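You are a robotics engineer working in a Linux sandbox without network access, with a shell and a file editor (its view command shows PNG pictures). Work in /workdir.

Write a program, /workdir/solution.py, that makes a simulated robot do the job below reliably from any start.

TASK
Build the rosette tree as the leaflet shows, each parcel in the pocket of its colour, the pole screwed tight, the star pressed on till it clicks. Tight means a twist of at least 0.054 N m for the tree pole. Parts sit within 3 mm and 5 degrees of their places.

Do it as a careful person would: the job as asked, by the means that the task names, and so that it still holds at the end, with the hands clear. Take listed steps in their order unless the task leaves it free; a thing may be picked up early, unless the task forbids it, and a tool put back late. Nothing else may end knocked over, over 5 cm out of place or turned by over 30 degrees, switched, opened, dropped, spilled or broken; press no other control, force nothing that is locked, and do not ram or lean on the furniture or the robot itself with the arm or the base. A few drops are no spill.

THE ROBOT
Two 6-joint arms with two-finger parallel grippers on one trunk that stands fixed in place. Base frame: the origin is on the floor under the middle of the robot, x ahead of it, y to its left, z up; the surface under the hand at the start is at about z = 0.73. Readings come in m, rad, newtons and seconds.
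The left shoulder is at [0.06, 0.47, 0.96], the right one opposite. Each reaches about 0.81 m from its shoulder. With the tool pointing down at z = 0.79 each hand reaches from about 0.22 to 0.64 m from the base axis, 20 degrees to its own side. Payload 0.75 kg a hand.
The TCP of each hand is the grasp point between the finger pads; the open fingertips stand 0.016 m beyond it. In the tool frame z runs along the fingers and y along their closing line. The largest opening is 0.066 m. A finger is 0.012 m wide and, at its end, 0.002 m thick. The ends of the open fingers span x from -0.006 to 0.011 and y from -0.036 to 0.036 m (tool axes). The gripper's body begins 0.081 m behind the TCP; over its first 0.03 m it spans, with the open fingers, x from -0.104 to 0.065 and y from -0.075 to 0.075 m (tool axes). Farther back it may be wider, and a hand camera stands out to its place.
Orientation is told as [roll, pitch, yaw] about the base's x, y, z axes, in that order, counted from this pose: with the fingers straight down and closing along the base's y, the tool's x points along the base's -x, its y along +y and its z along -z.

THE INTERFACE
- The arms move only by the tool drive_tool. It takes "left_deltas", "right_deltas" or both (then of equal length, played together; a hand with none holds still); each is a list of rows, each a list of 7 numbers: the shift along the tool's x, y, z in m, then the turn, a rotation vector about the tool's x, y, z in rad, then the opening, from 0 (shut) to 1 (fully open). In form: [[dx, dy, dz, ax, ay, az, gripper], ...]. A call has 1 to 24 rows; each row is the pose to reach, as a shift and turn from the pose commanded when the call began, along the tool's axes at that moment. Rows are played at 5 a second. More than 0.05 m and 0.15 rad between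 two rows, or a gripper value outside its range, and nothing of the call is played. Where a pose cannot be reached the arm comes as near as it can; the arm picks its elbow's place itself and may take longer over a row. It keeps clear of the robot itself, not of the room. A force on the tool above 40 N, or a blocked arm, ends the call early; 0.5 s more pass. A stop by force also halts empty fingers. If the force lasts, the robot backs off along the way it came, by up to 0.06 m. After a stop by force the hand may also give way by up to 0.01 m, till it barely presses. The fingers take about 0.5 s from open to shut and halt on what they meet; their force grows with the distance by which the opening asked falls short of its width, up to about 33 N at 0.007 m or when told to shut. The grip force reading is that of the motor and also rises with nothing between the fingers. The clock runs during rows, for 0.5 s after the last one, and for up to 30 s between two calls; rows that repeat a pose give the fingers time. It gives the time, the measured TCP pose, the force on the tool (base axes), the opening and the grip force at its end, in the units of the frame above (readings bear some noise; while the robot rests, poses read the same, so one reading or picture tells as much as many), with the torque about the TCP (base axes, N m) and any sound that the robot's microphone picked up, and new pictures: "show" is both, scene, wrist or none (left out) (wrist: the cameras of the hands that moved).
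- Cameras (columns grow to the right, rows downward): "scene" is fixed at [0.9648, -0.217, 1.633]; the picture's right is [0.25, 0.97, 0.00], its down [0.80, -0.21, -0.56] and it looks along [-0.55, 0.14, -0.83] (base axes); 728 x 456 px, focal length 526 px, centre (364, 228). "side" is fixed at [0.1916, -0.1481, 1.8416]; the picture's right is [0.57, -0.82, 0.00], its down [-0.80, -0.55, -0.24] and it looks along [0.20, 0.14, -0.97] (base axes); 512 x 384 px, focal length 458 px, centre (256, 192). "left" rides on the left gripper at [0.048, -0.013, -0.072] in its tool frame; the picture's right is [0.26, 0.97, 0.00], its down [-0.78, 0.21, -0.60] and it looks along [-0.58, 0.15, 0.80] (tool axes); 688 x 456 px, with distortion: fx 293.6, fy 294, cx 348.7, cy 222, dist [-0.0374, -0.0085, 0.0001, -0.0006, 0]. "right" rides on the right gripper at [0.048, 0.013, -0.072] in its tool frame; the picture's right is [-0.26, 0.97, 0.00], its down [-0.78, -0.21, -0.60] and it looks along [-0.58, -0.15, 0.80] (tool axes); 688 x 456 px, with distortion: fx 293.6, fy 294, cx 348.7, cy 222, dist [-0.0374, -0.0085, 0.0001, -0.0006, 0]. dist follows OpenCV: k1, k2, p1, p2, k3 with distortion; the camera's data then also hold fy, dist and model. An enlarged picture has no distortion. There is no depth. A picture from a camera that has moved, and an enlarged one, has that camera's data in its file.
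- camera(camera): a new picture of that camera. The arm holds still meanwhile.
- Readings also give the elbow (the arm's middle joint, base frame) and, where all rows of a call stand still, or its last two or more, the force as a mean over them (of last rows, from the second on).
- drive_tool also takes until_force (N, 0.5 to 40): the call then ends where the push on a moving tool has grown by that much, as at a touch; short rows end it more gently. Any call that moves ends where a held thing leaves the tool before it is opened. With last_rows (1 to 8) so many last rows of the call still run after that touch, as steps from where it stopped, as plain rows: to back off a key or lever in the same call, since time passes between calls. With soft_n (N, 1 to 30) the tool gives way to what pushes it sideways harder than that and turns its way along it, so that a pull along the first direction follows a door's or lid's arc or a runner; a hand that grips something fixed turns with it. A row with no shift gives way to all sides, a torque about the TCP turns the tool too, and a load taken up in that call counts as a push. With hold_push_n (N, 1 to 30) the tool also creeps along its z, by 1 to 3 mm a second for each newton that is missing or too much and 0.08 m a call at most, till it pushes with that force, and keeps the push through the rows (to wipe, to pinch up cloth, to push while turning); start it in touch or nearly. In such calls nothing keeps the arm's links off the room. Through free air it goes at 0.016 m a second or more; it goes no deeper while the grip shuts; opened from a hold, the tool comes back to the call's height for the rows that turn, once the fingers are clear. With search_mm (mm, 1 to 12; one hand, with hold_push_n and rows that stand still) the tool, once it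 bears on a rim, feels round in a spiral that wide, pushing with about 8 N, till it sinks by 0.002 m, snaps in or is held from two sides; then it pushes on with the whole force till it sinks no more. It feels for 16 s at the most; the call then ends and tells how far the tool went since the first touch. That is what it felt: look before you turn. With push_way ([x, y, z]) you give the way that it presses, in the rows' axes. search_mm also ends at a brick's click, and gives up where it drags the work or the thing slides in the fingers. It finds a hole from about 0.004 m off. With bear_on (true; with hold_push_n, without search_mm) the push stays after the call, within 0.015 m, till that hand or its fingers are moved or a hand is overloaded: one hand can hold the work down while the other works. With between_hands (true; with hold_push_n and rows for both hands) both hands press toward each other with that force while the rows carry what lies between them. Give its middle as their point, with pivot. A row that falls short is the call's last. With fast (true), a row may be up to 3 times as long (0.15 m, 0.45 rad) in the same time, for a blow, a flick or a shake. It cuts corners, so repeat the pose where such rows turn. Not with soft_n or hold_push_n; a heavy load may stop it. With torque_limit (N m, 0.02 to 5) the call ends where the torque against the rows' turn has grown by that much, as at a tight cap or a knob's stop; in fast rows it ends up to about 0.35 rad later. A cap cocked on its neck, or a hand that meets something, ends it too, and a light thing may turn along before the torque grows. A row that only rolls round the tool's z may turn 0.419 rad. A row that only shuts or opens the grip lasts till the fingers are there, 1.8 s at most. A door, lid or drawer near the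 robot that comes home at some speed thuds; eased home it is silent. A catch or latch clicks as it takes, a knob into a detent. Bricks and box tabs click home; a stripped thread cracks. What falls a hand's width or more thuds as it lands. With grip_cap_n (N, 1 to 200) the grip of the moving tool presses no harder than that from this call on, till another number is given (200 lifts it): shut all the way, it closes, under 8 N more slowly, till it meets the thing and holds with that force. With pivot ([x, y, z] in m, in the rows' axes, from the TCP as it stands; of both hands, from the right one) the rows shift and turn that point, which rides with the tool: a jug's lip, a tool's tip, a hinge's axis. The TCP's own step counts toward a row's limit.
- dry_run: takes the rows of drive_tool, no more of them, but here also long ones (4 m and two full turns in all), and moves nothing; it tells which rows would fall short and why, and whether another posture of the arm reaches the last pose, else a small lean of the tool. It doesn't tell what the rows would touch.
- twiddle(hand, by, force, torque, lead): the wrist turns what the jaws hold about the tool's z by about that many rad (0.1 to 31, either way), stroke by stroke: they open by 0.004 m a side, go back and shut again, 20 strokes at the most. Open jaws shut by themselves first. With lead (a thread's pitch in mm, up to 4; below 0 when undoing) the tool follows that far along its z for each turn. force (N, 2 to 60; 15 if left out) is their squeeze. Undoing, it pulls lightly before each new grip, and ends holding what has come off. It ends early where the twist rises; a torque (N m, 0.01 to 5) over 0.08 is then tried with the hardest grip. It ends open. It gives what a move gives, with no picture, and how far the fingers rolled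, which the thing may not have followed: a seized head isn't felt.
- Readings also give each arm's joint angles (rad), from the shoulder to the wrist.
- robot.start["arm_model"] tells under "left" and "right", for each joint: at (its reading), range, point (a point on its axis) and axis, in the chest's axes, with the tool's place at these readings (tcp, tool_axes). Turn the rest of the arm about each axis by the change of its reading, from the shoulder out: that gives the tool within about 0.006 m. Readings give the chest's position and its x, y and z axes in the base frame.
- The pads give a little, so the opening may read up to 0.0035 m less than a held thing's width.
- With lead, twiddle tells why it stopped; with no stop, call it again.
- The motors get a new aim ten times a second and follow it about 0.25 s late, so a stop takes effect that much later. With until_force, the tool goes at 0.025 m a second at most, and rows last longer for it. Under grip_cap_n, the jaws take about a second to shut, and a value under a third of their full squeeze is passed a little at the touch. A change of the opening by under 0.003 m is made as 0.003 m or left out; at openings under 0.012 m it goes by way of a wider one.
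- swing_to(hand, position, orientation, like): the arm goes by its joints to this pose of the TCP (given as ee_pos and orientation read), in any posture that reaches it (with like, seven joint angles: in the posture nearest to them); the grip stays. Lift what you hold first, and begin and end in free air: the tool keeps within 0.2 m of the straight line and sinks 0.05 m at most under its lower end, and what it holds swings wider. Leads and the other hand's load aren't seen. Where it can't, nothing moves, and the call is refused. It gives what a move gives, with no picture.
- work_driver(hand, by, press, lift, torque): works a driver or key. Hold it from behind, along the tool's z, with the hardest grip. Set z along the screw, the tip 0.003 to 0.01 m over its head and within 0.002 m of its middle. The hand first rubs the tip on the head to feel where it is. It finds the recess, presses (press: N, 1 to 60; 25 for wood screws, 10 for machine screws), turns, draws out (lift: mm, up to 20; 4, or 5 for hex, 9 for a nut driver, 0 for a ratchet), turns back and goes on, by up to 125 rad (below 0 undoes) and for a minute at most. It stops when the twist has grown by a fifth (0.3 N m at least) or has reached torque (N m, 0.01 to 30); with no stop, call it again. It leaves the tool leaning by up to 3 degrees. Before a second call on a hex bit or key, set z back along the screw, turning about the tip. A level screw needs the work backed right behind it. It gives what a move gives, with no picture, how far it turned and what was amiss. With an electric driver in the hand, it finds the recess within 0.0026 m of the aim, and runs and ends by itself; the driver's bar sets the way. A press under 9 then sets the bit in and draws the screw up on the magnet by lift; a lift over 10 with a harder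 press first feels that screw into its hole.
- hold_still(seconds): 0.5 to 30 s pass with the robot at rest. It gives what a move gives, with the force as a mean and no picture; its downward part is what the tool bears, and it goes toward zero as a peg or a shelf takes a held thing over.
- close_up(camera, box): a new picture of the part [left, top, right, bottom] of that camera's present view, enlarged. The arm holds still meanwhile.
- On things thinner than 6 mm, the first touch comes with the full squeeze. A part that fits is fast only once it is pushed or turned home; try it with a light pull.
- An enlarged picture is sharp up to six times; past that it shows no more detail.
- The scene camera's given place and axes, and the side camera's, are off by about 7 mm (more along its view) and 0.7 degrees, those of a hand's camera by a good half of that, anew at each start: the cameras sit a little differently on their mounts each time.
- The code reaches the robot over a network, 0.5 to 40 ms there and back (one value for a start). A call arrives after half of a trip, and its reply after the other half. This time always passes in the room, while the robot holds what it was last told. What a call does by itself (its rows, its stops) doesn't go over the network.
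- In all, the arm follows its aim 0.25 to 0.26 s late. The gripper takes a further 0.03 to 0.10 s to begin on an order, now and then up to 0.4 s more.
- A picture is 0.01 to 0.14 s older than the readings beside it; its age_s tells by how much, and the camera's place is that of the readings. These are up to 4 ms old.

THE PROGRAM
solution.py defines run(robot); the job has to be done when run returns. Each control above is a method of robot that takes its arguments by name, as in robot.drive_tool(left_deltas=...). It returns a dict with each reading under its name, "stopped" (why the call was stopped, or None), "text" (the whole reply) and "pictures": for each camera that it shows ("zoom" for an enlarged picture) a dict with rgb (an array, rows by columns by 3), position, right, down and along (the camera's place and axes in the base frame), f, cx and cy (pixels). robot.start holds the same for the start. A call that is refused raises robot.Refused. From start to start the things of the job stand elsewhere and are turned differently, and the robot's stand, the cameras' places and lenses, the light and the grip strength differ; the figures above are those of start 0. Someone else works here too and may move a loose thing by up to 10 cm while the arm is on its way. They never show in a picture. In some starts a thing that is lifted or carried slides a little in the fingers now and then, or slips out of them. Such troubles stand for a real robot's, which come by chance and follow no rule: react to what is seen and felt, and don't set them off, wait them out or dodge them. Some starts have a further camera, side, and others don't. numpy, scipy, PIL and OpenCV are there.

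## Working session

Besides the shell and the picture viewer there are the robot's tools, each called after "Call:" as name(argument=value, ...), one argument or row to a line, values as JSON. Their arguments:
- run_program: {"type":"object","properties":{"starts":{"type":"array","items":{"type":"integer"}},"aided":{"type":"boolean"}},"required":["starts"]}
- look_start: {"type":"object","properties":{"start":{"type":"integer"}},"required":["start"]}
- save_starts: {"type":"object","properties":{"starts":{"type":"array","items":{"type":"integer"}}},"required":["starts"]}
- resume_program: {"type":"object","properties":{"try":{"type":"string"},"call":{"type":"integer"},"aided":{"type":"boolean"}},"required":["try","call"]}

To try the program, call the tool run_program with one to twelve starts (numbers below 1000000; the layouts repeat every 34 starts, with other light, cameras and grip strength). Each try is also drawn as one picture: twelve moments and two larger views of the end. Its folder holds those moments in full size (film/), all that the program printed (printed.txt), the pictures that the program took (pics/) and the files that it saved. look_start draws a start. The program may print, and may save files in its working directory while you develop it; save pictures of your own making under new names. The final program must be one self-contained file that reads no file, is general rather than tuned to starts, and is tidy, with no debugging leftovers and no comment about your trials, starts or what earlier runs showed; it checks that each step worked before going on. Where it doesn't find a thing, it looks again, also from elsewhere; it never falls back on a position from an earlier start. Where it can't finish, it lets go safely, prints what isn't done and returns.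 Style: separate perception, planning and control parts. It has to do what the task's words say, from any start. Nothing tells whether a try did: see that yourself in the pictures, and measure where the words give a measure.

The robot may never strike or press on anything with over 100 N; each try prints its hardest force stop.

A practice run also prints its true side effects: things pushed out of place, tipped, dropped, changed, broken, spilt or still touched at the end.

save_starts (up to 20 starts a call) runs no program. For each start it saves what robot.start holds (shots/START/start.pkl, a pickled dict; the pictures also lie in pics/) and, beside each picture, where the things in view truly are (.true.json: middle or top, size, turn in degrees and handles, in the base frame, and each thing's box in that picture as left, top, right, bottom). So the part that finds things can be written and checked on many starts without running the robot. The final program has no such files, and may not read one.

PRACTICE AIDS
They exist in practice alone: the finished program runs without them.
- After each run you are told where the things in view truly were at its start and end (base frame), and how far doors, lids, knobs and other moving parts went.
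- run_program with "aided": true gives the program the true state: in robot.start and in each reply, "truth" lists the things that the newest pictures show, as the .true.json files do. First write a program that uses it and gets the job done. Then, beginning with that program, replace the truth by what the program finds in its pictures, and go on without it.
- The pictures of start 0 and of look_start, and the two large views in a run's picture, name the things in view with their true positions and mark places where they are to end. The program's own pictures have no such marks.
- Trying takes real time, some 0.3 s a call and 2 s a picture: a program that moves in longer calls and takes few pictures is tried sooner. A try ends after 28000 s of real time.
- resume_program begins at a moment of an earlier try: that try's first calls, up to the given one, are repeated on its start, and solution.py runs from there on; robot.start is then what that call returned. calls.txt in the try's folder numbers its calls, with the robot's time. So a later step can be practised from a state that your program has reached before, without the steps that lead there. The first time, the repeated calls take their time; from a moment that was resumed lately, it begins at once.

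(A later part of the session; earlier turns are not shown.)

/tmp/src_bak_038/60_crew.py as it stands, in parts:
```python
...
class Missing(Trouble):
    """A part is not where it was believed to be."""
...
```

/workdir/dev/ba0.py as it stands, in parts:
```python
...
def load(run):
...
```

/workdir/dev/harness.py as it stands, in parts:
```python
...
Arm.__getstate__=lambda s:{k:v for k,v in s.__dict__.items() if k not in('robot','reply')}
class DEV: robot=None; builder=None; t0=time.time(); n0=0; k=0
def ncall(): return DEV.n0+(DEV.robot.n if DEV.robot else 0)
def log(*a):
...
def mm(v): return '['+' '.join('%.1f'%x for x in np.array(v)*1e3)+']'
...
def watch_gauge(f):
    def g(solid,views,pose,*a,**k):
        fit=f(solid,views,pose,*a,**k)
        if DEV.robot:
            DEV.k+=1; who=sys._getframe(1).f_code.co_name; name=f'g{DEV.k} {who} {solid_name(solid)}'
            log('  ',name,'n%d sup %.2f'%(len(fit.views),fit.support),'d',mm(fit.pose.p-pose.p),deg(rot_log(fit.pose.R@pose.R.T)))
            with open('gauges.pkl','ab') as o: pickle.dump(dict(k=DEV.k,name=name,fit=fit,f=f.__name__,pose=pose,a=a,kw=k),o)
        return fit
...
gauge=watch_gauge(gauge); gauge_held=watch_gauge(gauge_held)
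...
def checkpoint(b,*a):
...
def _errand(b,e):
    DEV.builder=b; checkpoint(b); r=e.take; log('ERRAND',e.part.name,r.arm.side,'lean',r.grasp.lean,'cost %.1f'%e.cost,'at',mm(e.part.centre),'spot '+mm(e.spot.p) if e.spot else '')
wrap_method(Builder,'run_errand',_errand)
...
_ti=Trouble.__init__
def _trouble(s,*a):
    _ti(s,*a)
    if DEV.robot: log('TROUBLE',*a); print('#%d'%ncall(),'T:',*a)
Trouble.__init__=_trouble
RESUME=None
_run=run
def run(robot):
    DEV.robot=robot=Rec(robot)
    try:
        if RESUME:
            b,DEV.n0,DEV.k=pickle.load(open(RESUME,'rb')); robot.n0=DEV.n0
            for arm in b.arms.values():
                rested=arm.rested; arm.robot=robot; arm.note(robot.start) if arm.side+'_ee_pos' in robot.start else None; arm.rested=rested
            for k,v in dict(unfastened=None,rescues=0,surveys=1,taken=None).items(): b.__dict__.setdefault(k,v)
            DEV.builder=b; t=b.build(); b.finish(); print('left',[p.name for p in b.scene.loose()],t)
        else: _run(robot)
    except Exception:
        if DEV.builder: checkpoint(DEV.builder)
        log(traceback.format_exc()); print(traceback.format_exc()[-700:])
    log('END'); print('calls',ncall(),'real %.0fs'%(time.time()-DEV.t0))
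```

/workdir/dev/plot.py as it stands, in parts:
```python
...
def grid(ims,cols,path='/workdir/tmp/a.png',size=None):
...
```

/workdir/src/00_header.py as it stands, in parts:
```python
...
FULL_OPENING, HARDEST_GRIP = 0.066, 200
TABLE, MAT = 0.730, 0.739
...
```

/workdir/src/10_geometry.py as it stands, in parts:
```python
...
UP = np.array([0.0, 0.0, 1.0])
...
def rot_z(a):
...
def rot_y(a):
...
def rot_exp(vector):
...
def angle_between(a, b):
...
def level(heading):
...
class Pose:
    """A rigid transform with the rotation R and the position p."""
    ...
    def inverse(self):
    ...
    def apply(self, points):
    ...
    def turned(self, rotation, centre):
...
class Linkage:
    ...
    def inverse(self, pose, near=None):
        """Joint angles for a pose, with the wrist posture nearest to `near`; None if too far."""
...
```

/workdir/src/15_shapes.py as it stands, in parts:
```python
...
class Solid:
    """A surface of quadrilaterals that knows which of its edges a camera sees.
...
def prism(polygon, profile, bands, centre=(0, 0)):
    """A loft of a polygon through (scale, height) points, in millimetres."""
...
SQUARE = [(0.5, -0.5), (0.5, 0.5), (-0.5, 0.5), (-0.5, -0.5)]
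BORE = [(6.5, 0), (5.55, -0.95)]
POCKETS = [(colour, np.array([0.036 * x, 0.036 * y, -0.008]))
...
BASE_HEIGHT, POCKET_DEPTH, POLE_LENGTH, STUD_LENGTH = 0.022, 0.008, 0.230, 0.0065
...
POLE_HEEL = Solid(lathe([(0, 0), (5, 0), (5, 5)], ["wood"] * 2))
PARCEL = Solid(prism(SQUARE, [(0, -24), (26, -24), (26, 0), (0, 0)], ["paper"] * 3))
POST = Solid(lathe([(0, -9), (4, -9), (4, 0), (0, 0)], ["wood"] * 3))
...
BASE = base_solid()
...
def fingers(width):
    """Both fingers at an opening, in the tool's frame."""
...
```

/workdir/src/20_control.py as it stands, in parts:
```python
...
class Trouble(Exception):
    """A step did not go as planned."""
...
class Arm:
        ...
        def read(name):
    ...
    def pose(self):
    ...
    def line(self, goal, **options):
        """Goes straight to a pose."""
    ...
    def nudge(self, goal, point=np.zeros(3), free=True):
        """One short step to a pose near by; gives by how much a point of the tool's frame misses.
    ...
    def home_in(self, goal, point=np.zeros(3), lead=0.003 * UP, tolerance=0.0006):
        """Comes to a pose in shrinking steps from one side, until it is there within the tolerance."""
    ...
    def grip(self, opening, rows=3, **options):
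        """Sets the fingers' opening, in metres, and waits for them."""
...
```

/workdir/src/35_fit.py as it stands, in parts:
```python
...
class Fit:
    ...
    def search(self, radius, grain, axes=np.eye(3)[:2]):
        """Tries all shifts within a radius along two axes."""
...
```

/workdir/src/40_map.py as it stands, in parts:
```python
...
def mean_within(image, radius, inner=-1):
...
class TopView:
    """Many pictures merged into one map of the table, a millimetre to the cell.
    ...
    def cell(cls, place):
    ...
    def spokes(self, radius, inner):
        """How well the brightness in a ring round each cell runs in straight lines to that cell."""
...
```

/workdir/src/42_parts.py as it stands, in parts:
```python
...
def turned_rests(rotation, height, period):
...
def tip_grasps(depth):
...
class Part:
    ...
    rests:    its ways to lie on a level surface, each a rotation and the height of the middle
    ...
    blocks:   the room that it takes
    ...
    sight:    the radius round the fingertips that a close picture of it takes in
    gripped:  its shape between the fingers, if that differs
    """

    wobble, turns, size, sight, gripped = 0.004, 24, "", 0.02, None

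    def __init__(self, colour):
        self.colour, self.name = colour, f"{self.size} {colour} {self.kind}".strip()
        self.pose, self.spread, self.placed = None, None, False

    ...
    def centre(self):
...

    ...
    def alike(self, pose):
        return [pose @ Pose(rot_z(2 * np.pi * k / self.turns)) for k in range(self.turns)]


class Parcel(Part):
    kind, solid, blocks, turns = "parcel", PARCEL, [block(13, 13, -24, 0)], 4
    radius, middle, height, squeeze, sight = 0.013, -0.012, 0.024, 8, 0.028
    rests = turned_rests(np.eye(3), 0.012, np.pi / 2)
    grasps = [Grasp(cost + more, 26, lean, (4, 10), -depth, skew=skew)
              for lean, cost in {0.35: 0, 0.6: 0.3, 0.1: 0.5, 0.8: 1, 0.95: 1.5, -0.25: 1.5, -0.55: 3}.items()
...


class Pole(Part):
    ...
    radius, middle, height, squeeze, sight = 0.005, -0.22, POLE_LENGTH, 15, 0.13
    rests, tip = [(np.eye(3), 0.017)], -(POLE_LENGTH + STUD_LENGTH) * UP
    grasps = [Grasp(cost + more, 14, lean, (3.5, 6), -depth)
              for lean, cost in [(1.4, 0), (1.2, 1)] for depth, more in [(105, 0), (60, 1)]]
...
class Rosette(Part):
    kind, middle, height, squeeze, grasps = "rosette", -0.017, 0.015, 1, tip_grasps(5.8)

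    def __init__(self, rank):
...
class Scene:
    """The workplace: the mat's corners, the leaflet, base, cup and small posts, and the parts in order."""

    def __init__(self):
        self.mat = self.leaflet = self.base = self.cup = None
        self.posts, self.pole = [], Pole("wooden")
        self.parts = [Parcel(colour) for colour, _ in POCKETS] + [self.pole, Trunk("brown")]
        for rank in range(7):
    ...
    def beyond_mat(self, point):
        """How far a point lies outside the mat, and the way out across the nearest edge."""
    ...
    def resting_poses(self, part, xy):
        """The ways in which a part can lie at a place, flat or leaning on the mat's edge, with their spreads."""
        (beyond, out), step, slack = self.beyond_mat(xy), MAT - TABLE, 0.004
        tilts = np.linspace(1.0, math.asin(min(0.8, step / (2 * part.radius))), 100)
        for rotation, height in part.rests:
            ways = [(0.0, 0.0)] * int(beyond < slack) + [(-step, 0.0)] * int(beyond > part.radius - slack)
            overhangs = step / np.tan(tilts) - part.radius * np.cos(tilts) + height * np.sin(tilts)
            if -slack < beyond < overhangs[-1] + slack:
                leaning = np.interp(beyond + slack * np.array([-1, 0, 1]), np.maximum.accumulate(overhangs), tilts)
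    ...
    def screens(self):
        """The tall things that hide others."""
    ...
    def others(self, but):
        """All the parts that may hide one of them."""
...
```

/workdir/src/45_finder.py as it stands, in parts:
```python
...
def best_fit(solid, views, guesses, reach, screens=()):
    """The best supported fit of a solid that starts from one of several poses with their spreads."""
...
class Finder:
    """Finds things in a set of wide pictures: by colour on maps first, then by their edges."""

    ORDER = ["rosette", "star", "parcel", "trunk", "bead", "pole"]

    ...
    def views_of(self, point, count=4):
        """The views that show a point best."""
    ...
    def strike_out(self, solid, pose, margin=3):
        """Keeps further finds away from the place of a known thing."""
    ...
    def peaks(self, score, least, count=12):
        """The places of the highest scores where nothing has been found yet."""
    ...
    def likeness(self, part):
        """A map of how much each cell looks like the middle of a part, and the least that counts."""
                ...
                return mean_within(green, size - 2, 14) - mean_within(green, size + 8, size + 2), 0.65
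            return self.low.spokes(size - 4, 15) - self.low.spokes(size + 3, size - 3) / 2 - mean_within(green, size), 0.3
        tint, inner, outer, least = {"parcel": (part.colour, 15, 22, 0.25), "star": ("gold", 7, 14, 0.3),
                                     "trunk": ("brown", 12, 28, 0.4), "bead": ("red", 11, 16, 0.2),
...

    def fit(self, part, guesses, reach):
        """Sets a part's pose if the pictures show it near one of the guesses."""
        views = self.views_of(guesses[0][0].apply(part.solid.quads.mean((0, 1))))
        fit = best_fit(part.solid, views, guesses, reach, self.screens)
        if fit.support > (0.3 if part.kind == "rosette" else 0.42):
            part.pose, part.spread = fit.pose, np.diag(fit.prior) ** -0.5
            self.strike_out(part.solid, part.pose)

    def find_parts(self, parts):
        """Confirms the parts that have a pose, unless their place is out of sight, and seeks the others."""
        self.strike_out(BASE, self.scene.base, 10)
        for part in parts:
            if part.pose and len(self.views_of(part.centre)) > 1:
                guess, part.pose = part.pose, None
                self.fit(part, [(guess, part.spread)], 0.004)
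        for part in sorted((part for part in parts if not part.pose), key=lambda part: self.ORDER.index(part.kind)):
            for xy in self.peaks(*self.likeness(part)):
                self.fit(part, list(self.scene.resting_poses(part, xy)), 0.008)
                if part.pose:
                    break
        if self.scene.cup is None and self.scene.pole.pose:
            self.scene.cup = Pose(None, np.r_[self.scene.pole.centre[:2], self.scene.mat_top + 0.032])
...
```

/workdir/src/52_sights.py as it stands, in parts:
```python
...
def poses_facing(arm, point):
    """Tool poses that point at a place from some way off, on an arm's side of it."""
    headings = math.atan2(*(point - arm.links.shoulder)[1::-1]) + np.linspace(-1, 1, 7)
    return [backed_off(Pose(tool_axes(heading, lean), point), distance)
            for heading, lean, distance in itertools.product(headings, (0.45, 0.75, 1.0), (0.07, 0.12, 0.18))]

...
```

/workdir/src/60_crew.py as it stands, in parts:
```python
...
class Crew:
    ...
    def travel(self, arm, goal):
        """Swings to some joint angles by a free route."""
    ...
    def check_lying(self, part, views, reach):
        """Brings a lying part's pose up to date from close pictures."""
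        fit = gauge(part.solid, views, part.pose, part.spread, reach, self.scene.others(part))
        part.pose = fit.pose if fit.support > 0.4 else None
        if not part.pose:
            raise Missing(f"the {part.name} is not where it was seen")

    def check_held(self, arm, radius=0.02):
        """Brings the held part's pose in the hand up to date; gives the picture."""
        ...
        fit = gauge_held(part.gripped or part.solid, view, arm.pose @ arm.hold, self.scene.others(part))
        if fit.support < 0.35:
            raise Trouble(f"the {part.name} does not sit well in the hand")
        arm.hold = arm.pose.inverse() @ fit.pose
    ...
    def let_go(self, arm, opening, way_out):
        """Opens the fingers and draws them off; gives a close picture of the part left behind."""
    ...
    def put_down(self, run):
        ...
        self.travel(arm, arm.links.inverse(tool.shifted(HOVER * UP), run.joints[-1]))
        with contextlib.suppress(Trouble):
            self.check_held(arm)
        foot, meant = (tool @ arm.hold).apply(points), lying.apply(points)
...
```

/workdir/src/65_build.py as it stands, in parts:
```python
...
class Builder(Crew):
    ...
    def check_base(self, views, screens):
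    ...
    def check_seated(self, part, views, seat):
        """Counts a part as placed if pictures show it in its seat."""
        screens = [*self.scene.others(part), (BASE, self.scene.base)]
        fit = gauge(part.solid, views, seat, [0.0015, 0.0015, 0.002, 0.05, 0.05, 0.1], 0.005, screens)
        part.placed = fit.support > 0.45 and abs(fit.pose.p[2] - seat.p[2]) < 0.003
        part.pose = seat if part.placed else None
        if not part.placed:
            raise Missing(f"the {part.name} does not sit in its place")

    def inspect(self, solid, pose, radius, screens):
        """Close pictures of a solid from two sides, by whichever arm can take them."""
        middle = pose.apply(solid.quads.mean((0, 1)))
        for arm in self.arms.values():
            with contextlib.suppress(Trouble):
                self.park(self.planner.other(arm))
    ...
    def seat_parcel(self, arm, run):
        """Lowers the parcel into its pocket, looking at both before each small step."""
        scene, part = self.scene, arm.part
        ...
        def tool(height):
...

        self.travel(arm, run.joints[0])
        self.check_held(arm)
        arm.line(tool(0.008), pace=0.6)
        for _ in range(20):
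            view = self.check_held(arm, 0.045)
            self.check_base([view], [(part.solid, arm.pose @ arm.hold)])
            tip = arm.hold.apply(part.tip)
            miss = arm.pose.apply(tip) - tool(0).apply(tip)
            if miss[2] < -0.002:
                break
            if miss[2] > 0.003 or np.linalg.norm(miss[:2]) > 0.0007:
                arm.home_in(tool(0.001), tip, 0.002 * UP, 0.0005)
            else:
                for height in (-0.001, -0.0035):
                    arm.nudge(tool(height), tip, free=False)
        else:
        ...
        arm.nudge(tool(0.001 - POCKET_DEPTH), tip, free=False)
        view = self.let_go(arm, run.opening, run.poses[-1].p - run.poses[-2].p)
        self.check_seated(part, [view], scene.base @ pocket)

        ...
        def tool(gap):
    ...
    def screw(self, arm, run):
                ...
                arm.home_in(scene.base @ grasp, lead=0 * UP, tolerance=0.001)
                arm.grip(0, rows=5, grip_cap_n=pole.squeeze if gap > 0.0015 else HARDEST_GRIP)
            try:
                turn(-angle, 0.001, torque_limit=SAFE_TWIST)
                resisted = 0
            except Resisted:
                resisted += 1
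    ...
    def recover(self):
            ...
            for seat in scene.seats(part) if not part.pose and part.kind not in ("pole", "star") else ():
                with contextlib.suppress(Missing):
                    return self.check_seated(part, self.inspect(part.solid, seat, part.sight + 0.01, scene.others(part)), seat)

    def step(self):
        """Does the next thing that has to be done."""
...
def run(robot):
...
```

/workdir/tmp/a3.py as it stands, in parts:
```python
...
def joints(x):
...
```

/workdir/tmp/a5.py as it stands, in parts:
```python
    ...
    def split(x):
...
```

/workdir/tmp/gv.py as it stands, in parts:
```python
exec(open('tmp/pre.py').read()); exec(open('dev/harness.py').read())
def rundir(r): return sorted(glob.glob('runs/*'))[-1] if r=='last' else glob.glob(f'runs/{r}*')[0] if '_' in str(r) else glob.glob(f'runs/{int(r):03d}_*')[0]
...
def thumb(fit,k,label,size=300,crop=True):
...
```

View /workdir/tmp/a.png

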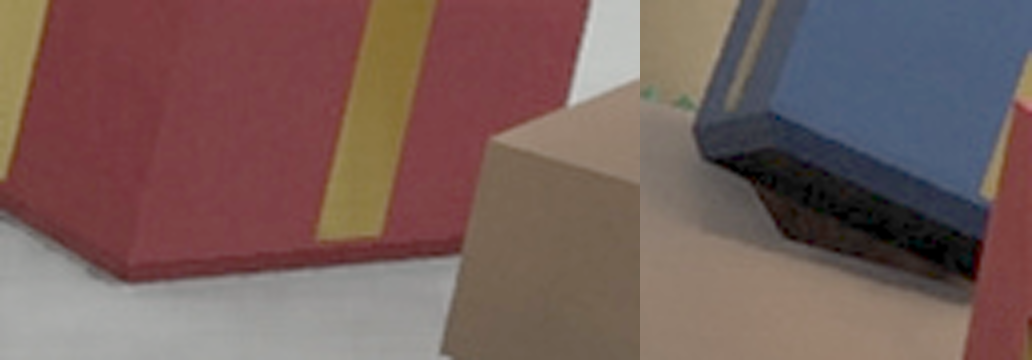

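```bash
cd /workdir && python3 - <<'E'
import re,glob,collections,numpy as np
S=collections.defaultdict(list)
for r in ['036_start0','038_start0','039_start0','040_start1','040_start4','040_start6']:
    for l in open(f'runs/{r}/log.txt'):
        m=re.search(r'g\d+ (\w+) (\w+) n(\d) sup ([\d.]+)',l)
        if m: S[m[2],m[1]].append(float(m[4]))
for k in sorted(S): v=np.sort(S[k]); print(k,len(v),v[:5],'med',np.median(v))
E
cat tmp/d2.py; ls runs/040_start*/survey_*
```

```text
('BASE', 'check_base') 132 [0.54 0.61 0.63 0.65 0.66] med 0.94
('BEAD', 'check_held') 20 [0.68 0.75 0.82 0.84 0.88] med 0.93
('BEAD', 'check_lying') 15 [0.77 0.79 0.8  0.83 0.86] med 0.88
('BEAD', 'check_seated') 6 [0.75 0.82 0.83 0.86 0.88] med 0.845
('PARCEL', 'check_held') 131 [0.48 0.57 0.57 0.57 0.58] med 0.78
('PARCEL', 'check_lying') 39 [0.07 0.71 0.72 0.72 0.73] med 0.79
('PARCEL', 'check_seated') 16 [0.57 0.82 0.82 0.87 0.87] med 0.94
('POLE', 'check_held') 18 [0.23 0.25 0.67 0.69 0.77] med 0.91
('POLE', 'check_lying') 22 [0.08 0.12 0.13 0.14 0.15] med 0.935
('POLE_FOOT', 'check_hanging_pole') 1 [0.97] med 0.97
('POLE_FOOT', 'check_pole_foot') 14 [0.63 0.65 0.67 0.67 0.67] med 0.685
('POLE_TOP', 'check_pole_top') 21 [0.41 0.71 0.74 0.76 0.79] med 0.82
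('ROSETTE', 'check_held') 24 [0.56 0.57 0.59 0.59 0.6 ] med 0.665
('ROSETTE', 'check_lying') 16 [0.47 0.49 0.52 0.54 0.62] med 0.65
('ROSETTE', 'check_seated') 7 [0.7  0.73 0.74 0.75 0.75] med 0.75
('STAR', 'check_held') 13 [0.7  0.73 0.74 0.74 0.74] med 0.76
('STAR', 'check_lying') 4 [0.73 0.76 0.81 0.81] med 0.785
('STAR', 'check_star') 2 [0.84 0.86] med 0.85
('TRUNK', 'check_held') 6 [0.93 0.95 0.96 0.96 0.97] med 0.96
('TRUNK', 'check_lying') 4 [0.78 0.79 0.87 0.88] med 0.8300000000000001
('TRUNK', 'check_seated') 2 [0.87 0.92] med 0.895
exec(open('tmp/pre.py').read())
def scene_of(st,run='900'):
    A,V,pts=survey(st,run); S=Scene(); S.leaflet=find_leaflet(pts)
    casts={s:colour_cast([v for v in V if v.side==s]) for s in A}
    F=Finder(S,V,casts,[(LEAFLET,S.leaflet)]); S.mat=F.find_mat(); S.base=F.find_base(); S.posts=F.find_posts(); F.find_parts()
    return A,V,S,F
if __name__=='__main__' and sys.argv[0].endswith('d2.py'):
  for st in map(int,sys.argv[1:]):
    t=time.time(); A,V,S,F=scene_of(st); T=truth(st); out=[]
    print(st,'%.0fs'%(time.time()-t),'base',S.base.p.round(3),'yaw %.1f'%np.degrees(np.arctan2(S.base.R[1,0],S.base.R[0,0])),'posts',[(p.p-S.base.p).round(3) for p in S.posts])
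    for p in S.parts:
        if p.pose is None: out.append('\n  !!%s MISSING\n'%p.name); continue
        c=[t for t in T if p.kind in t['name'] and (p.kind!='rosette' or t['name']==p.name) and (p.kind!='parcel' or p.colour in t['name'])]; tilt=np.degrees(np.arccos(p.pose.R[2,2]))
        d=min([(np.hypot(*(np.array(t['centre'][:2])-p.centre[:2]))*1e3,t['tilt']) for t in c],default=(-1,-1))
        out.append('%s:%.2f/%.0fmm'%(p.name.split()[0][:4]+p.kind[0],p.debug.support,d[0])+('/t%.0f(%d)'%(tilt,d[1]) if tilt>2 or d[1]>0 else ''))
    print('   ',' '.join(out))
runs/040_start1/survey_1085.pkl
runs/040_start1/survey_1177.pkl
runs/040_start1/survey_1275.pkl
runs/040_start1/survey_1373.pkl
runs/040_start1/survey_1469.pkl
runs/040_start1/survey_1574.pkl
runs/040_start1/survey_1672.pkl
runs/040_start1/survey_621.pkl
runs/040_start1/survey_726.pkl
runs/040_start1/survey_808.pkl
runs/040_start1/survey_889.pkl
runs/040_start1/survey_94.pkl
runs/040_start1/survey_987.pkl
runs/040_start4/survey_190.pkl
runs/040_start4/survey_451.pkl
runs/040_start4/survey_636.pkl
runs/040_start4/survey_716.pkl
runs/040_start4/survey_94.pkl
runs/040_start5/survey_424.pkl
runs/040_start5/survey_609.pkl
runs/040_start5/survey_698.pkl
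runs/040_start5/survey_94.pkl
runs/040_start6/survey_1065.pkl
runs/040_start6/survey_1157.pkl
runs/040_start6/survey_1255.pkl
runs/040_start6/survey_1353.pkl
runs/040_start6/survey_1449.pkl
runs/040_start6/survey_1547.pkl
runs/040_start6/survey_1645.pkl
runs/040_start6/survey_1725.pkl
runs/040_start6/survey_1811.pkl
runs/040_start6/survey_190.pkl
runs/040_start6/survey_1909.pkl
runs/040_start6/survey_2007.pkl
runs/040_start6/survey_2079.pkl
runs/040_start6/survey_2177.pkl
runs/040_start6/survey_2263.pkl
runs/040_start6/survey_657.pkl
runs/040_start6/survey_788.pkl
runs/040_start6/survey_869.pkl
runs/040_start6/survey_94.pkl
runs/040_start6/survey_967.pkl
```

```bash
cd /workdir && python3 - <<'E'
import re
p='src/15_shapes.py'; s=open(p).read()
s=s.replace('''BORE = [(6.5, 0), (5.55, -0.95)]''','''CROSS = [rot_z(k * np.pi / 2)[:2, :2] @ corner for k in range(4) for corner in [(13.1, -2.05), (13.1, 2.05), (2.05, 2.05)]]
BORE = [(6.5, 0), (5.55, -0.95)]''')
s=s.replace('''PARCEL = Solid(prism(SQUARE, [(0, -24), (26, -24), (26, 0), (0, 0)], ["paper"] * 3))''','''PARCEL = Solid(prism(SQUARE, [(0, -24), (23, -24), (26, -22.45), (26, 0), (0, 0)], ["paper"] * 4),
               prism(CROSS, [(1, -21.5), (1, 0.2), (0, 0.2)], ["ribbon"] * 2))''')
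open(p,'w').write(s)
E
cat > tmp/d3.py <<'E'
exec(open('tmp/gv.py').read())
def state(r,c=None):
    fs=sorted(glob.glob(rundir(r)+'/state_*.pkl'),key=lambda f:int(f.split('_')[-1][:-4]))
    return pickle.load(open(fs[0] if c is None else rundir(r)+f'/state_{c}.pkl','rb'))[0]
def refind(r,c,verbose=()):
    b=state(r); V=pickle.load(open(rundir(r)+f'/survey_{c}.pkl','rb'))
    for v in V: v.screens=[(fingers(v.width),v.tool)]
    S=Scene(); S.leaflet,S.mat,S.base=b.scene.leaflet,b.scene.mat,b.scene.base
    F=Finder(S,V,b.casts,S.screens()); F.tried=[]
    bf=globals()['best_fit']
    def spy(solid,views,guesses,*a,**k):
        f=bf(solid,views,guesses,*a,**k); part=sys._getframe(1).f_locals.get('part')
        if part: F.tried.append((part.name,f,guesses[0][0].p))
        return f
    globals()['best_fit']=spy
    try: F.find_parts(S.parts)
    finally: globals()['best_fit']=bf
    return S,F
def topimg(T):
    l=T.light; im=np.dstack([l+T.tint.imag-(T.tint.real+T.tint.imag)/3,l-(T.tint.real+T.tint.imag)/3,l+T.tint.real-(T.tint.real+T.tint.imag)/3])
    return np.clip(170*np.exp(0.7*im),0,255).astype(np.uint8)
if sys.argv[0].endswith('d3.py'):
    ims=[]
    for a in sys.argv[1:]:
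        r,c=a.split('@'); S,F=refind(r,c)
        print(a,'missing',[p.name for p in S.parts if not p.pose]); print('  ',' '.join('%s%s:%.2f%s'%(n.split()[0][:3],n.split()[-1][:2],f.support,'' if f.support>0.5 else '@'+mm(f.pose.p)) for n,f,_ in F.tried))
        for p in S.parts:
            if not p.pose:
                L,least=F.likeness(p); print('  peaks',p.name,[(mm(xy),round(float(L[tuple(TopView.cell(xy))]),2)) for xy in F.peaks(L,0.05,4)],least)
        ims.append(topimg(F.low)[50:560,100:1130])
    cv2.imwrite('tmp/a.png',np.vstack(ims))
E
python3 tmp/d3.py 040_start4@94 040_start6@94
```

```text
040_start4@94 missing []
   giaro:0.81 hugro:0.55 larro:0.73 medro:0.60 smaro:0.64 litro:0.49@[375.2 135.6 755.3] tinro:0.75 golst:0.68 blupa:0.73 blupa:0.78 redpa:0.82 redpa:0.68 brotr:0.79 redbe:0.51 redbe:0.70 redbe:0.60 redbe:0.48@[351.7 47.1 744.6] redbe:0.45@[298.5 167.6 744.1] redbe:0.63 woopo:0.67
040_start6@94 missing ['little cream rosette']
   giaro:0.83 hugro:0.53 larro:0.81 medro:0.48@[496.9 -5.5 759.7] smaro:0.71 litro:0.17@[623.6 -75.8 759.7] litro:0.11@[433.6 145.6 758.2] litro:0.19@[598.0 -109.6 757.7] tinro:0.84 golst:0.68 blupa:0.83 blupa:0.89 redpa:0.95 redpa:0.77 brotr:0.78 redbe:0.69 redbe:0.60 redbe:0.71 redbe:0.71 redbe:0.61 redbe:0.67 woopo:0.67
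  peaks little cream rosette [('[623.0 -83.0]', 0.41), ('[429.0 150.0]', 0.33), ('[598.0 -103.0]', 0.31), ('[625.0 -34.0]', 0.3)] 0.3
```

View /workdir/tmp/a.png

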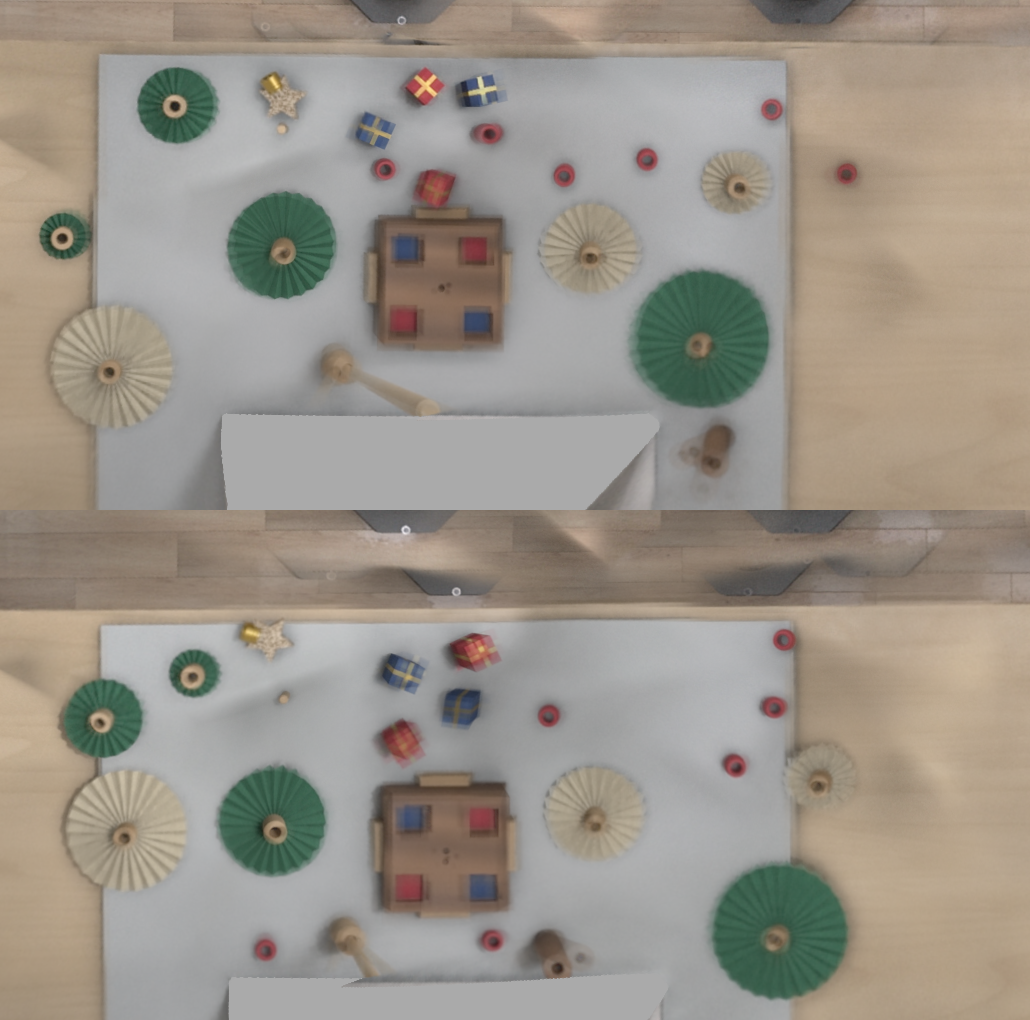

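```bash
cd /workdir && python3 - <<'E'
def sub(p,*pairs):
    s=open(p).read()
    for a,b in zip(pairs[::2],pairs[1::2]):
        assert s.count(a)==1,(p,a,s.count(a)); s=s.replace(a,b)
    open(p,'w').write(s)
open('tmp/sub.py','w').write('''def sub(p,*pairs):
    p='/workdir/'+p; s=open(p).read()
    for a,b in zip(pairs[::2],pairs[1::2]):
        assert s.count(a)==1,(p,a,s.count(a)); s=s.replace(a,b)
    open(p,'w').write(s)
''')
sub('src/42_parts.py',
'''    gripped:  its shape between the fingers, if that differs
    """

    wobble, turns, size, sight, gripped = 0.004, 24, "", 0.02, None
''','''    gripped:  its shape between the fingers, if that differs
    sure:     the share of its outline that a close picture has to show
    tippings: ways in which it may have tipped, each an angle and a point on its axis to turn about
    """

    wobble, turns, size, sight, gripped, sure, tippings = 0.004, 24, "", 0.02, None, 0.52, []
''',
'''        return [pose @ Pose(rot_z(2 * np.pi * k / self.turns)) for k in range(self.turns)]
''','''        return [pose @ Pose(rot_z(2 * np.pi * k / self.turns)) for k in range(self.turns)]

    def tipped(self, pose):
        return [pose @ Pose().turned(rot_exp(angle * level(heading)), pivot * UP - 0.013 * lift * np.cross(level(heading), UP))
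                for angle, pivot, lift in self.tippings for heading in np.arange(8) * np.pi / 4]
''')
E
python3 - <<'E'
exec(open('/workdir/tmp/sub.py').read())
sub('src/42_parts.py',
'''    tippings: ways in which it may have tipped, each an angle and a point on its axis to turn about
''','''    tippings: the angles by which it may have tipped over its foot's edge
''',
'''        return [pose @ Pose().turned(rot_exp(angle * level(heading)), pivot * UP - 0.013 * lift * np.cross(level(heading), UP))
                for angle, pivot, lift in self.tippings for heading in np.arange(8) * np.pi / 4]
''','''        return [pose @ Pose().turned(rot_exp(angle * np.cross(UP, way)), self.tip + self.radius * way)
                for angle in self.tippings for way in map(level, np.arange(8) * np.pi / 4)]
''',
'''    radius, middle, height, squeeze, sight = 0.013, -0.012, 0.024, 8, 0.028
''','''    radius, middle, height, squeeze, sight = 0.013, -0.012, 0.024, 8, 0.028
    sure, tippings = 0.62, [0.3]
''',
'''    rests, tip = [(np.eye(3), 0.017)], -(POLE_LENGTH + STUD_LENGTH) * UP
''','''    rests, tip, tippings = [(np.eye(3), 0.017)], -(POLE_LENGTH + STUD_LENGTH) * UP, [0.04, 0.08]
''',
'''    kind, middle, height, squeeze, grasps = "rosette", -0.017, 0.015, 1, tip_grasps(5.8)
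''','''    kind, middle, height, squeeze, sure, grasps = "rosette", -0.017, 0.015, 1, 0.38, tip_grasps(5.8)
''',
'''        self.posts, self.pole = [], Pole("wooden")
''','''        self.posts, self.refuted, self.pole = [], [], Pole("wooden")
''',
'''    """The workplace: the mat's corners, the leaflet, base, cup and small posts, and the parts in order."""
''','''    """The workplace: the mat's corners, the leaflet, base, cup and small posts, and the parts in order.

    `refuted` lists the places at which a close look did not find a part.
    """
''',
'''        (beyond, out), step, slack = self.beyond_mat(xy), MAT - TABLE, 0.004
        tilts = np.linspace(1.0, math.asin(min(0.8, step / (2 * part.radius))), 100)
        for rotation, height in part.rests:
            ways = [(0.0, 0.0)] * int(beyond < slack) + [(-step, 0.0)] * int(beyond > part.radius - slack)
''','''        (beyond, out), step, slack = self.beyond_mat(xy), MAT - TABLE, 0.004
        floor = BASE_HEIGHT * (np.abs(self.base.inverse().apply([*xy, MAT])[:2]).max() < 0.06)
        tilts = np.linspace(1.0, math.asin(min(0.8, step / (2 * part.radius))), 100)
        for rotation, height in part.rests:
            ways = [(floor, 0.0)] * int(beyond < slack) + [(-step, 0.0)] * int(beyond > part.radius - slack)
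''')
sub('src/45_finder.py',
'''            return self.low.spokes(size - 4, 15) - self.low.spokes(size + 3, size - 3) / 2 - mean_within(green, size), 0.3
''','''            spokes = [top.spokes(size - 4, 15) - top.spokes(size + 3, size - 3) / 2 for top in (self.low, self.lowest)]
            return np.maximum(*spokes) - mean_within(green, size), 0.2
''',
'''    def fit(self, part, guesses, reach):
        """Sets a part's pose if the pictures show it near one of the guesses."""
        views = self.views_of(guesses[0][0].apply(part.solid.quads.mean((0, 1))))
        fit = best_fit(part.solid, views, guesses, reach, self.screens)
        if fit.support > (0.3 if part.kind == "rosette" else 0.42):
            part.pose, part.spread = fit.pose, np.diag(fit.prior) ** -0.5
            self.strike_out(part.solid, part.pose)
''','''    def fit(self, part, guesses, reach):
        views = self.views_of(guesses[0][0].apply(part.solid.quads.mean((0, 1))))
        return best_fit(part.solid, views, guesses, reach, self.screens)

    def accept(self, part, fit):
        part.pose, part.spread = fit.pose, np.diag(fit.prior) ** -0.5
        self.strike_out(part.solid, part.pose)

    def seek(self, part):
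        """Takes the first clear fit at a likely place, or else the best one that no close look has refuted."""
        doubtful = []
        for xy in self.peaks(*self.likeness(part)):
            fit = self.fit(part, list(self.scene.resting_poses(part, xy)), 0.008)
            if fit.support > part.sure:
                return self.accept(part, fit)
            if fit.support > 0.62 * part.sure and all(np.linalg.norm(xy - place) > 0.015 for place in self.scene.refuted):
                doubtful.append(fit)
        if doubtful:
            self.accept(part, max(doubtful, key=lambda fit: fit.support))
''',
'''        self.strike_out(BASE, self.scene.base, 10)
        for part in parts:
            if part.pose and len(self.views_of(part.centre)) > 1:
                guess, part.pose = part.pose, None
                self.fit(part, [(guess, part.spread)], 0.004)
        for part in sorted((part for part in parts if not part.pose), key=lambda part: self.ORDER.index(part.kind)):
            for xy in self.peaks(*self.likeness(part)):
                self.fit(part, list(self.scene.resting_poses(part, xy)), 0.008)
                if part.pose:
                    break
''','''        for part in self.scene.parts:
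            if part.placed:
                self.strike_out(part.solid, part.pose)
            elif part in parts and part.pose and len(self.views_of(part.centre)) > 1:
                fit, part.pose = self.fit(part, [(part.pose, part.spread)], 0.004), None
                if fit.support > 0.8 * part.sure:
                    self.accept(part, fit)
        off_base = self.open.copy()
        self.strike_out(BASE, self.scene.base, 10)
        on_base = off_base - self.open
        for part in sorted((part for part in parts if not part.pose), key=lambda part: self.ORDER.index(part.kind)):
            self.seek(part)
        self.open = on_base
        for part in parts:
            if not part.pose and part.kind == "parcel":
                self.seek(part)
        self.open = off_base - on_base
''')
E
sed -n '/def find_parts/,$p' src/45_finder.py
```

```text
    def find_parts(self, parts):
        """Confirms the parts that have a pose, unless their place is out of sight, and seeks the others."""
        for part in self.scene.parts:
            if part.placed:
                self.strike_out(part.solid, part.pose)
            elif part in parts and part.pose and len(self.views_of(part.centre)) > 1:
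                fit, part.pose = self.fit(part, [(part.pose, part.spread)], 0.004), None
                if fit.support > 0.8 * part.sure:
                    self.accept(part, fit)
        off_base = self.open.copy()
        self.strike_out(BASE, self.scene.base, 10)
        on_base = off_base - self.open
        for part in sorted((part for part in parts if not part.pose), key=lambda part: self.ORDER.index(part.kind)):
            self.seek(part)
        self.open = on_base
        for part in parts:
            if not part.pose and part.kind == "parcel":
                self.seek(part)
        self.open = off_base - on_base
        if self.scene.cup is None and self.scene.pole.pose:
            self.scene.cup = Pose(None, np.r_[self.scene.pole.centre[:2], self.scene.mat_top + 0.032])

    def find_posts(self):
        """The poses of small wooden pegs that stand on the mat."""
        wood, posts = self.low.share("wood"), []
        for xy in self.peaks(mean_within(wood, 4) - 2 * mean_within(wood, 12, 7), 0.15):
            guess = Pose(None, np.r_[xy, self.scene.mat_top + 0.009])
            fit = best_fit(POST, self.views_of(guess.p), [(guess, [0.005] * 3 + [0.004] * 3)], 0.006, self.screens)
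            posts += [fit.pose] * int(fit.support > 0.6)
        return posts
```

```bash
cd /workdir && python3 - <<'E'
exec(open('/workdir/tmp/sub.py').read())
sub('src/45_finder.py',
'''        off_base = self.open.copy()
        self.strike_out(BASE, self.scene.base, 10)
        on_base = off_base - self.open
        for part in sorted((part for part in parts if not part.pose), key=lambda part: self.ORDER.index(part.kind)):
            self.seek(part)
        self.open = on_base
        for part in parts:
            if not part.pose and part.kind == "parcel":
                self.seek(part)
        self.open = off_base - on_base
''','''        for kind in self.ORDER:
            for part in parts:
                if part.kind == kind and not part.pose:
                    self.seek(part)
            self.strike_out(BASE, self.scene.base, 10)
''',
'''ORDER = ["rosette", "star", "parcel", "trunk", "bead", "pole"]''','''ORDER = ["parcel", "rosette", "star", "trunk", "bead", "pole"]''')
sub('src/42_parts.py','''    rests = turned_rests(np.eye(3), 0.012, np.pi / 2)
''','''    rests = turned_rests(np.eye(3), 0.012, np.pi / 2) + turned_rests(rot_y(np.pi / 2), 0.013, 2 * np.pi)
''')
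sub('src/52_sights.py','''(0.45, 0.75, 1.0), (0.07, 0.12, 0.18))]''','''(0.45, 0.75, 1.0), (0.07, 0.12, 0.18, 0.25, 0.32))]''',
'np.linspace(-1, 1, 7)','np.linspace(-1, 1, 9)')
sub('src/60_crew.py',
'''        fit = gauge(part.solid, views, part.pose, part.spread, reach, self.scene.others(part))
        part.pose = fit.pose if fit.support > 0.4 else None
        if not part.pose:
            raise Missing(f"the {part.name} is not where it was seen")
''','''        screens = [*self.scene.others(part), (BASE, self.scene.base)]
        fit = gauge(part.solid, views, part.pose, part.spread, reach, screens)
        if fit.support < part.sure + 0.1:
            spread = np.maximum(part.spread, [0.003] * 3 + [0.06] * 3)
            fits = [gauge(part.solid, views, pose, spread, reach, screens) for pose in part.tipped(part.pose)]
            fit = max(fit, *fits, fit, key=lambda fit: fit.support)
        if fit.support < part.sure:
            self.scene.refuted.append(part.centre[:2])
            part.pose = None
            raise Missing(f"the {part.name} is not where it was seen")
        part.pose = fit.pose
''',
'''        if fit.support < 0.35:
            raise Trouble(f"the {part.name} does not sit well in the hand")''','''        if fit.support < 0.9 * part.sure:
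            raise Trouble(f"the {part.name} does not sit well in the hand")''')
s=open('src/60_crew.py').read().replace('max(fit, *fits, fit, key','max([fit, *fits], key'); open('src/60_crew.py','w').write(s)
s=open('src/65_build.py').read()
a=s.index('        screens = [*self.scene.others(part), (BASE, self.scene.base)]'); b=s.index('    def inspect')
s=s[:a]+'''        part.pose, part.spread = seat, [0.0015, 0.0015, 0.002, 0.05, 0.05, 0.1]
        self.check_lying(part, views, 0.005)
        tilted = part.kind == "parcel" and angle_between(part.pose.R[:, 2], seat.R[:, 2]) > 0.08
        if tilted or abs(part.pose.p[2] - seat.p[2]) > 0.003:
            part.pose = part.pose if part.kind == "parcel" else None
            raise Trouble(f"the {part.name} does not sit in its place")
        part.pose, part.placed = seat, True

'''+s[b:]
a=s.index('        self.travel(arm, run.joints[0])\n        self.check_held(arm)\n        arm.line(tool(0.008)'); b=s.index('        view = self.let_go(arm, run.opening, run.poses[-1].p - run.poses[-2].p)\n        self.check_seated(part, [view], scene.base @ pocket)')
s=s[:a]+'''        self.travel(arm, run.joints[0])
        self.check_held(arm)
        for _ in range(5):
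            arm.line(tool(0.007), pace=0.6)
            self.check_base([self.check_held(arm, 0.045)], [(part.solid, arm.pose @ arm.hold)])
            tip = arm.hold.apply(part.tip)
            arm.home_in(tool(0.002), tip)
            for height in (-0.0005, -0.003, -0.006):
                arm.nudge(tool(height), tip, free=False)
            self.check_held(arm)
            if (scene.base.inverse() @ arm.pose @ arm.hold).apply(part.tip)[2] < -0.0035:
                break
        else:
            raise Trouble(f"the {part.name} does not go into its pocket")
'''+s[b:]
s=s.replace('"""Lowers the parcel into its pocket, looking at both before each small step."""','"""Measures the parcel against its pocket and lowers it in."""')
s=s.replace('''                arm.grip(0, rows=5, grip_cap_n=pole.squeeze if gap > 0.0015 else HARDEST_GRIP)
''','''                arm.grip(0, rows=5, grip_cap_n=pole.squeeze if gap > 0.0015 else HARDEST_GRIP)
            if arm.width < 0.003:
                pole.pose = self.unfastened = None
                raise Missing("the pole does not stand in the base")
''')
s=s.replace('''                with contextlib.suppress(Missing):
                    return self.check_seated''','''                with contextlib.suppress(Trouble):
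                    return self.check_seated''')
open('src/65_build.py','w').write(s)
sub('dev/harness.py','''    if DEV.robot: log('TROUBLE',*a); print('#%d'%ncall(),'T:',*a)
''','''    if DEV.robot:
        log('TROUBLE',*a); print('#%d'%ncall(),'T:',str(a[0])[:110]); DEV.troubles+=1
        if DEV.troubles>=MAXT and type(s).__name__!='Resisted': raise KeyboardInterrupt
''',"if DEV.robot: log('TROUBLE'" if 0 else 'class DEV: robot=None;','MAXT=5; MAXTIME=4500\nclass DEV: troubles=0; robot=None;',
'''    except Exception:
''','''    except (Exception,KeyboardInterrupt):
''',"print(traceback.format_exc()[-700:])","print('ABORT' if 'KeyboardInterrupt' in traceback.format_exc() else traceback.format_exc()[-700:])",
'''    DEV.builder=b; checkpoint(b); r=e.take;''','''    if time.time()-DEV.t0>MAXTIME: raise KeyboardInterrupt
    DEV.builder=b; checkpoint(b); r=e.take;''',
'''    _ti(s,*a)
    if DEV.robot:
''','''    _ti(s,*a)
    if DEV.robot and isinstance(s,Resisted): log('resisted')
    elif DEV.robot:
''',
"for k,v in dict(unfastened=None,rescues=0,surveys=1,taken=None).items(): b.__dict__.setdefault(k,v)","b.scene.__dict__.setdefault('refuted',[])")
E
python3 tmp/w1.py | grep -v "^   " ; time python3 tmp/d3.py 040_start4@94 040_start6@94 040_start1@94 040_start5@94; grep -o "right_grip_width.*" runs/036_start0/calls.txt | head -2; grep " grip " runs/036_start0/log.txt | head -30 | awk '{printf "%s/%s ", $4,$5}'
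```

```text
040_start1 [469.6 -106.9 761.3] strokes 8 [61, 61, 46, 31, 16, 1, -14, -29]
040_start4 [470.6 -160.0 757.4] strokes 8 [45, 45, 30, 15, 0, -15, -30, -45]
040_start6 [527.7 -155.1 759.3] strokes 8 [46, 46, 31, 16, 1, -14, -29, -45]
040_start4@94 missing []
   blupa:0.73 blupa:0.20@[427.1 -209.6 769.8] blupa:0.25@[492.5 -125.5 771.0] blupa:0.17@[432.9 -185.5 768.8] blupa:0.20@[514.6 -133.9 768.9] blupa:0.78 redpa:0.29@[516.5 -197.4 768.2] redpa:0.82 redpa:0.29@[516.5 -197.4 768.2] redpa:0.18@[419.8 -125.4 767.9] redpa:0.68 giaro:0.81 hugro:0.54 larro:0.73 medro:0.59 smaro:0.64 litro:0.45@[376.1 136.0 754.3] tinro:0.75 golst:0.68 brotr:0.79 redbe:0.51 redbe:0.70 redbe:0.51 redbe:0.60 redbe:0.51 redbe:0.48@[351.7 47.1 744.6] redbe:0.45@[298.5 167.6 744.1] redbe:0.63 redbe:0.51 redbe:0.48@[351.7 47.1 744.6] redbe:0.45@[298.5 167.6 744.1] redbe:0.25@[866.4 -597.2 735.4] redbe:0.32@[856.4 -616.0 734.9] redbe:0.21@[842.0 -660.2 735.9] redbe:0.28@[846.7 -619.6 735.9] redbe:0.32@[837.6 -649.8 732.7] redbe:0.27@[845.9 -616.8 734.6] redbe:0.15@[844.4 -668.2 735.3] redbe:0.13@[852.4 -688.5 733.7] redbe:0.32@[391.5 -169.4 744.6] redbe:0.48@[351.7 47.1 744.6] redbe:0.45@[298.5 167.6 744.1] redbe:0.25@[866.4 -597.2 735.4] redbe:0.32@[856.4 -616.0 734.9] redbe:0.21@[842.0 -660.2 735.9] redbe:0.28@[846.7 -619.6 735.9] redbe:0.32@[837.6 -649.8 732.7] redbe:0.27@[845.9 -616.8 734.6] redbe:0.15@[844.4 -668.2 735.3] redbe:0.13@[852.4 -688.5 733.7] redbe:0.32@[391.5 -169.4 744.6] redbe:0.46@[351.7 47.1 744.7] redbe:0.45@[298.5 167.6 744.1] redbe:0.25@[866.4 -597.2 735.4] redbe:0.32@[856.4 -616.0 734.9] redbe:0.21@[842.0 -660.2 735.9] redbe:0.28@[846.7 -619.6 735.9] redbe:0.32@[837.6 -649.8 732.7] redbe:0.27@[845.9 -616.8 734.6] redbe:0.15@[844.4 -668.2 735.3] redbe:0.13@[852.4 -688.5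 733.7] redbe:0.32@[391.5 -169.4 744.6] redbe:0.26@[369.3 -157.8 744.3] redbe:0.31@[363.6 248.9 735.0] woopo:0.67
040_start6@94 missing ['little cream rosette']
   blupa:0.83 blupa:0.89 redpa:0.28@[548.0 -192.3 770.5] redpa:0.29@[489.7 -121.2 782.8] redpa:0.15@[495.5 -130.1 772.7] redpa:0.95 redpa:0.28@[548.0 -192.3 770.5] redpa:0.29@[489.7 -121.2 782.8] redpa:0.15@[495.5 -130.1 772.7] redpa:0.77 giaro:0.83 hugro:0.53 larro:0.81 medro:0.49@[496.4 -5.4 759.3] smaro:0.71 litro:0.15@[622.5 -76.5 758.3] litro:0.19@[598.5 -107.5 757.1] litro:0.12@[433.9 146.5 758.1] litro:0.07@[396.3 187.8 757.8] litro:0.19@[634.6 -26.8 758.4] litro:0.16@[375.7 -155.8 757.6] litro:0.12@[627.6 -240.0 758.5] litro:0.13@[398.7 162.0 757.5] litro:0.07@[259.6 -671.7 749.1] litro:0.16@[472.7 -521.2 748.7] litro:0.09@[429.5 139.7 758.9] litro:0.10@[632.5 -118.1 757.4] tinro:0.84 golst:0.68 brotr:0.78 redbe:0.69 redbe:0.60 redbe:0.71 redbe:0.71 redbe:0.61 redbe:0.67 woopo:0.67
  peaks little cream rosette [('[627.0 -82.0]', 0.42), ('[601.0 -99.0]', 0.34), ('[435.0 154.0]', 0.34), ('[397.0 195.0]', 0.31)] 0.2
040_start1@94 missing []
   blupa:0.87 blupa:0.87 redpa:0.17@[445.5 -73.6 775.5] redpa:0.25@[867.9 -626.6 743.8] redpa:0.33@[517.4 -142.5 773.5] redpa:0.26@[424.0 -56.6 773.3] redpa:0.22@[503.6 -132.4 774.4] redpa:0.82 redpa:0.17@[445.5 -73.6 775.5] redpa:0.25@[867.9 -626.6 743.8] redpa:0.33@[517.4 -142.5 773.5] redpa:0.26@[424.0 -56.6 773.3] redpa:0.22@[503.6 -132.4 774.4] redpa:0.73 giaro:0.80 hugro:0.57 larro:0.77 medro:0.61 smaro:0.60 litro:0.66 tinro:0.62 golst:0.73 brotr:0.79 redbe:0.63 redbe:0.66 redbe:0.65 redbe:0.64 redbe:0.67 redbe:0.36@[857.3 -570.4 738.6] redbe:0.28@[857.1 -600.1 738.8] redbe:0.21@[855.1 -612.2 739.6] redbe:0.66 woopo:0.66
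040_start5@94 missing []
   blupa:0.22@[427.3 -84.5 773.6] blupa:0.78 blupa:0.22@[427.3 -84.5 773.6] blupa:0.88 redpa:0.23@[444.5 -29.2 773.0] redpa:0.80 redpa:0.23@[444.5 -29.2 773.0] redpa:0.31@[492.4 -101.6 771.9] redpa:0.74 giaro:0.78 hugro:0.59 larro:0.89 medro:0.60 smaro:0.82 litro:0.57 tinro:0.80 golst:0.66 brotr:0.86 redbe:0.69 redbe:0.70 redbe:0.65 redbe:0.57 redbe:0.71 redbe:0.63 woopo:0.71
0.0252/6.7 0.0252/8.2 0.0252/7.8 0.0252/8.2 0.0067/14.7 0.0078/20.5 0.0089/13.7 0.0085/18.7 0.0085/20.4 0.0085/20.0 0.0085/21.0 0.0085/20.8 0.0085/18.5 0.0085/21.0 0.0085/21.2 0.0085/20.7 0.0252/12.5 0.02/0.7 
real	1m0.445s
user	0m52.438s
sys	0m1.978s
```

```bash
cd /workdir && cat > tmp/d4.py <<'E'
exec(open('tmp/d3.py').read())
S,F=refind('040_start4',94)
f=[f for n,f,_ in F.tried if 'bead' in n and abs(f.pose.p[1]-0.249)<0.01][0]
ims=[thumb(f,k,'%s'%f.views[k].side,250) for k in range(4)]
S,F=refind('040_start6',94)
part=[p for p in S.parts if p.name.startswith('little')][0]; c=TopView.cell([0.462,0.217])
for T in (F.lowest,F.low,F.high): ims.append(cv2.resize(topimg(T)[c[0]-50:c[0]+50,c[1]-50:c[1]+50],(250,250)))
L=F.likeness(part)[0]; print(L[c[0]-8:c[0]+8,c[1]-8:c[1]+8].max())
f=F.fit(part,list(S.resting_poses(part,np.array([0.462,0.217]))),0.008); print(f.support,mm(f.pose.p))
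ims+=[thumb(f,k,'%s'%f.views[k].side,250) for k in range(4)]
grid(ims,4)
E
python3 tmp/d4.py
```

```text
0.28022677
0.5856070491361667 [462.8 220.3 754.2]
```

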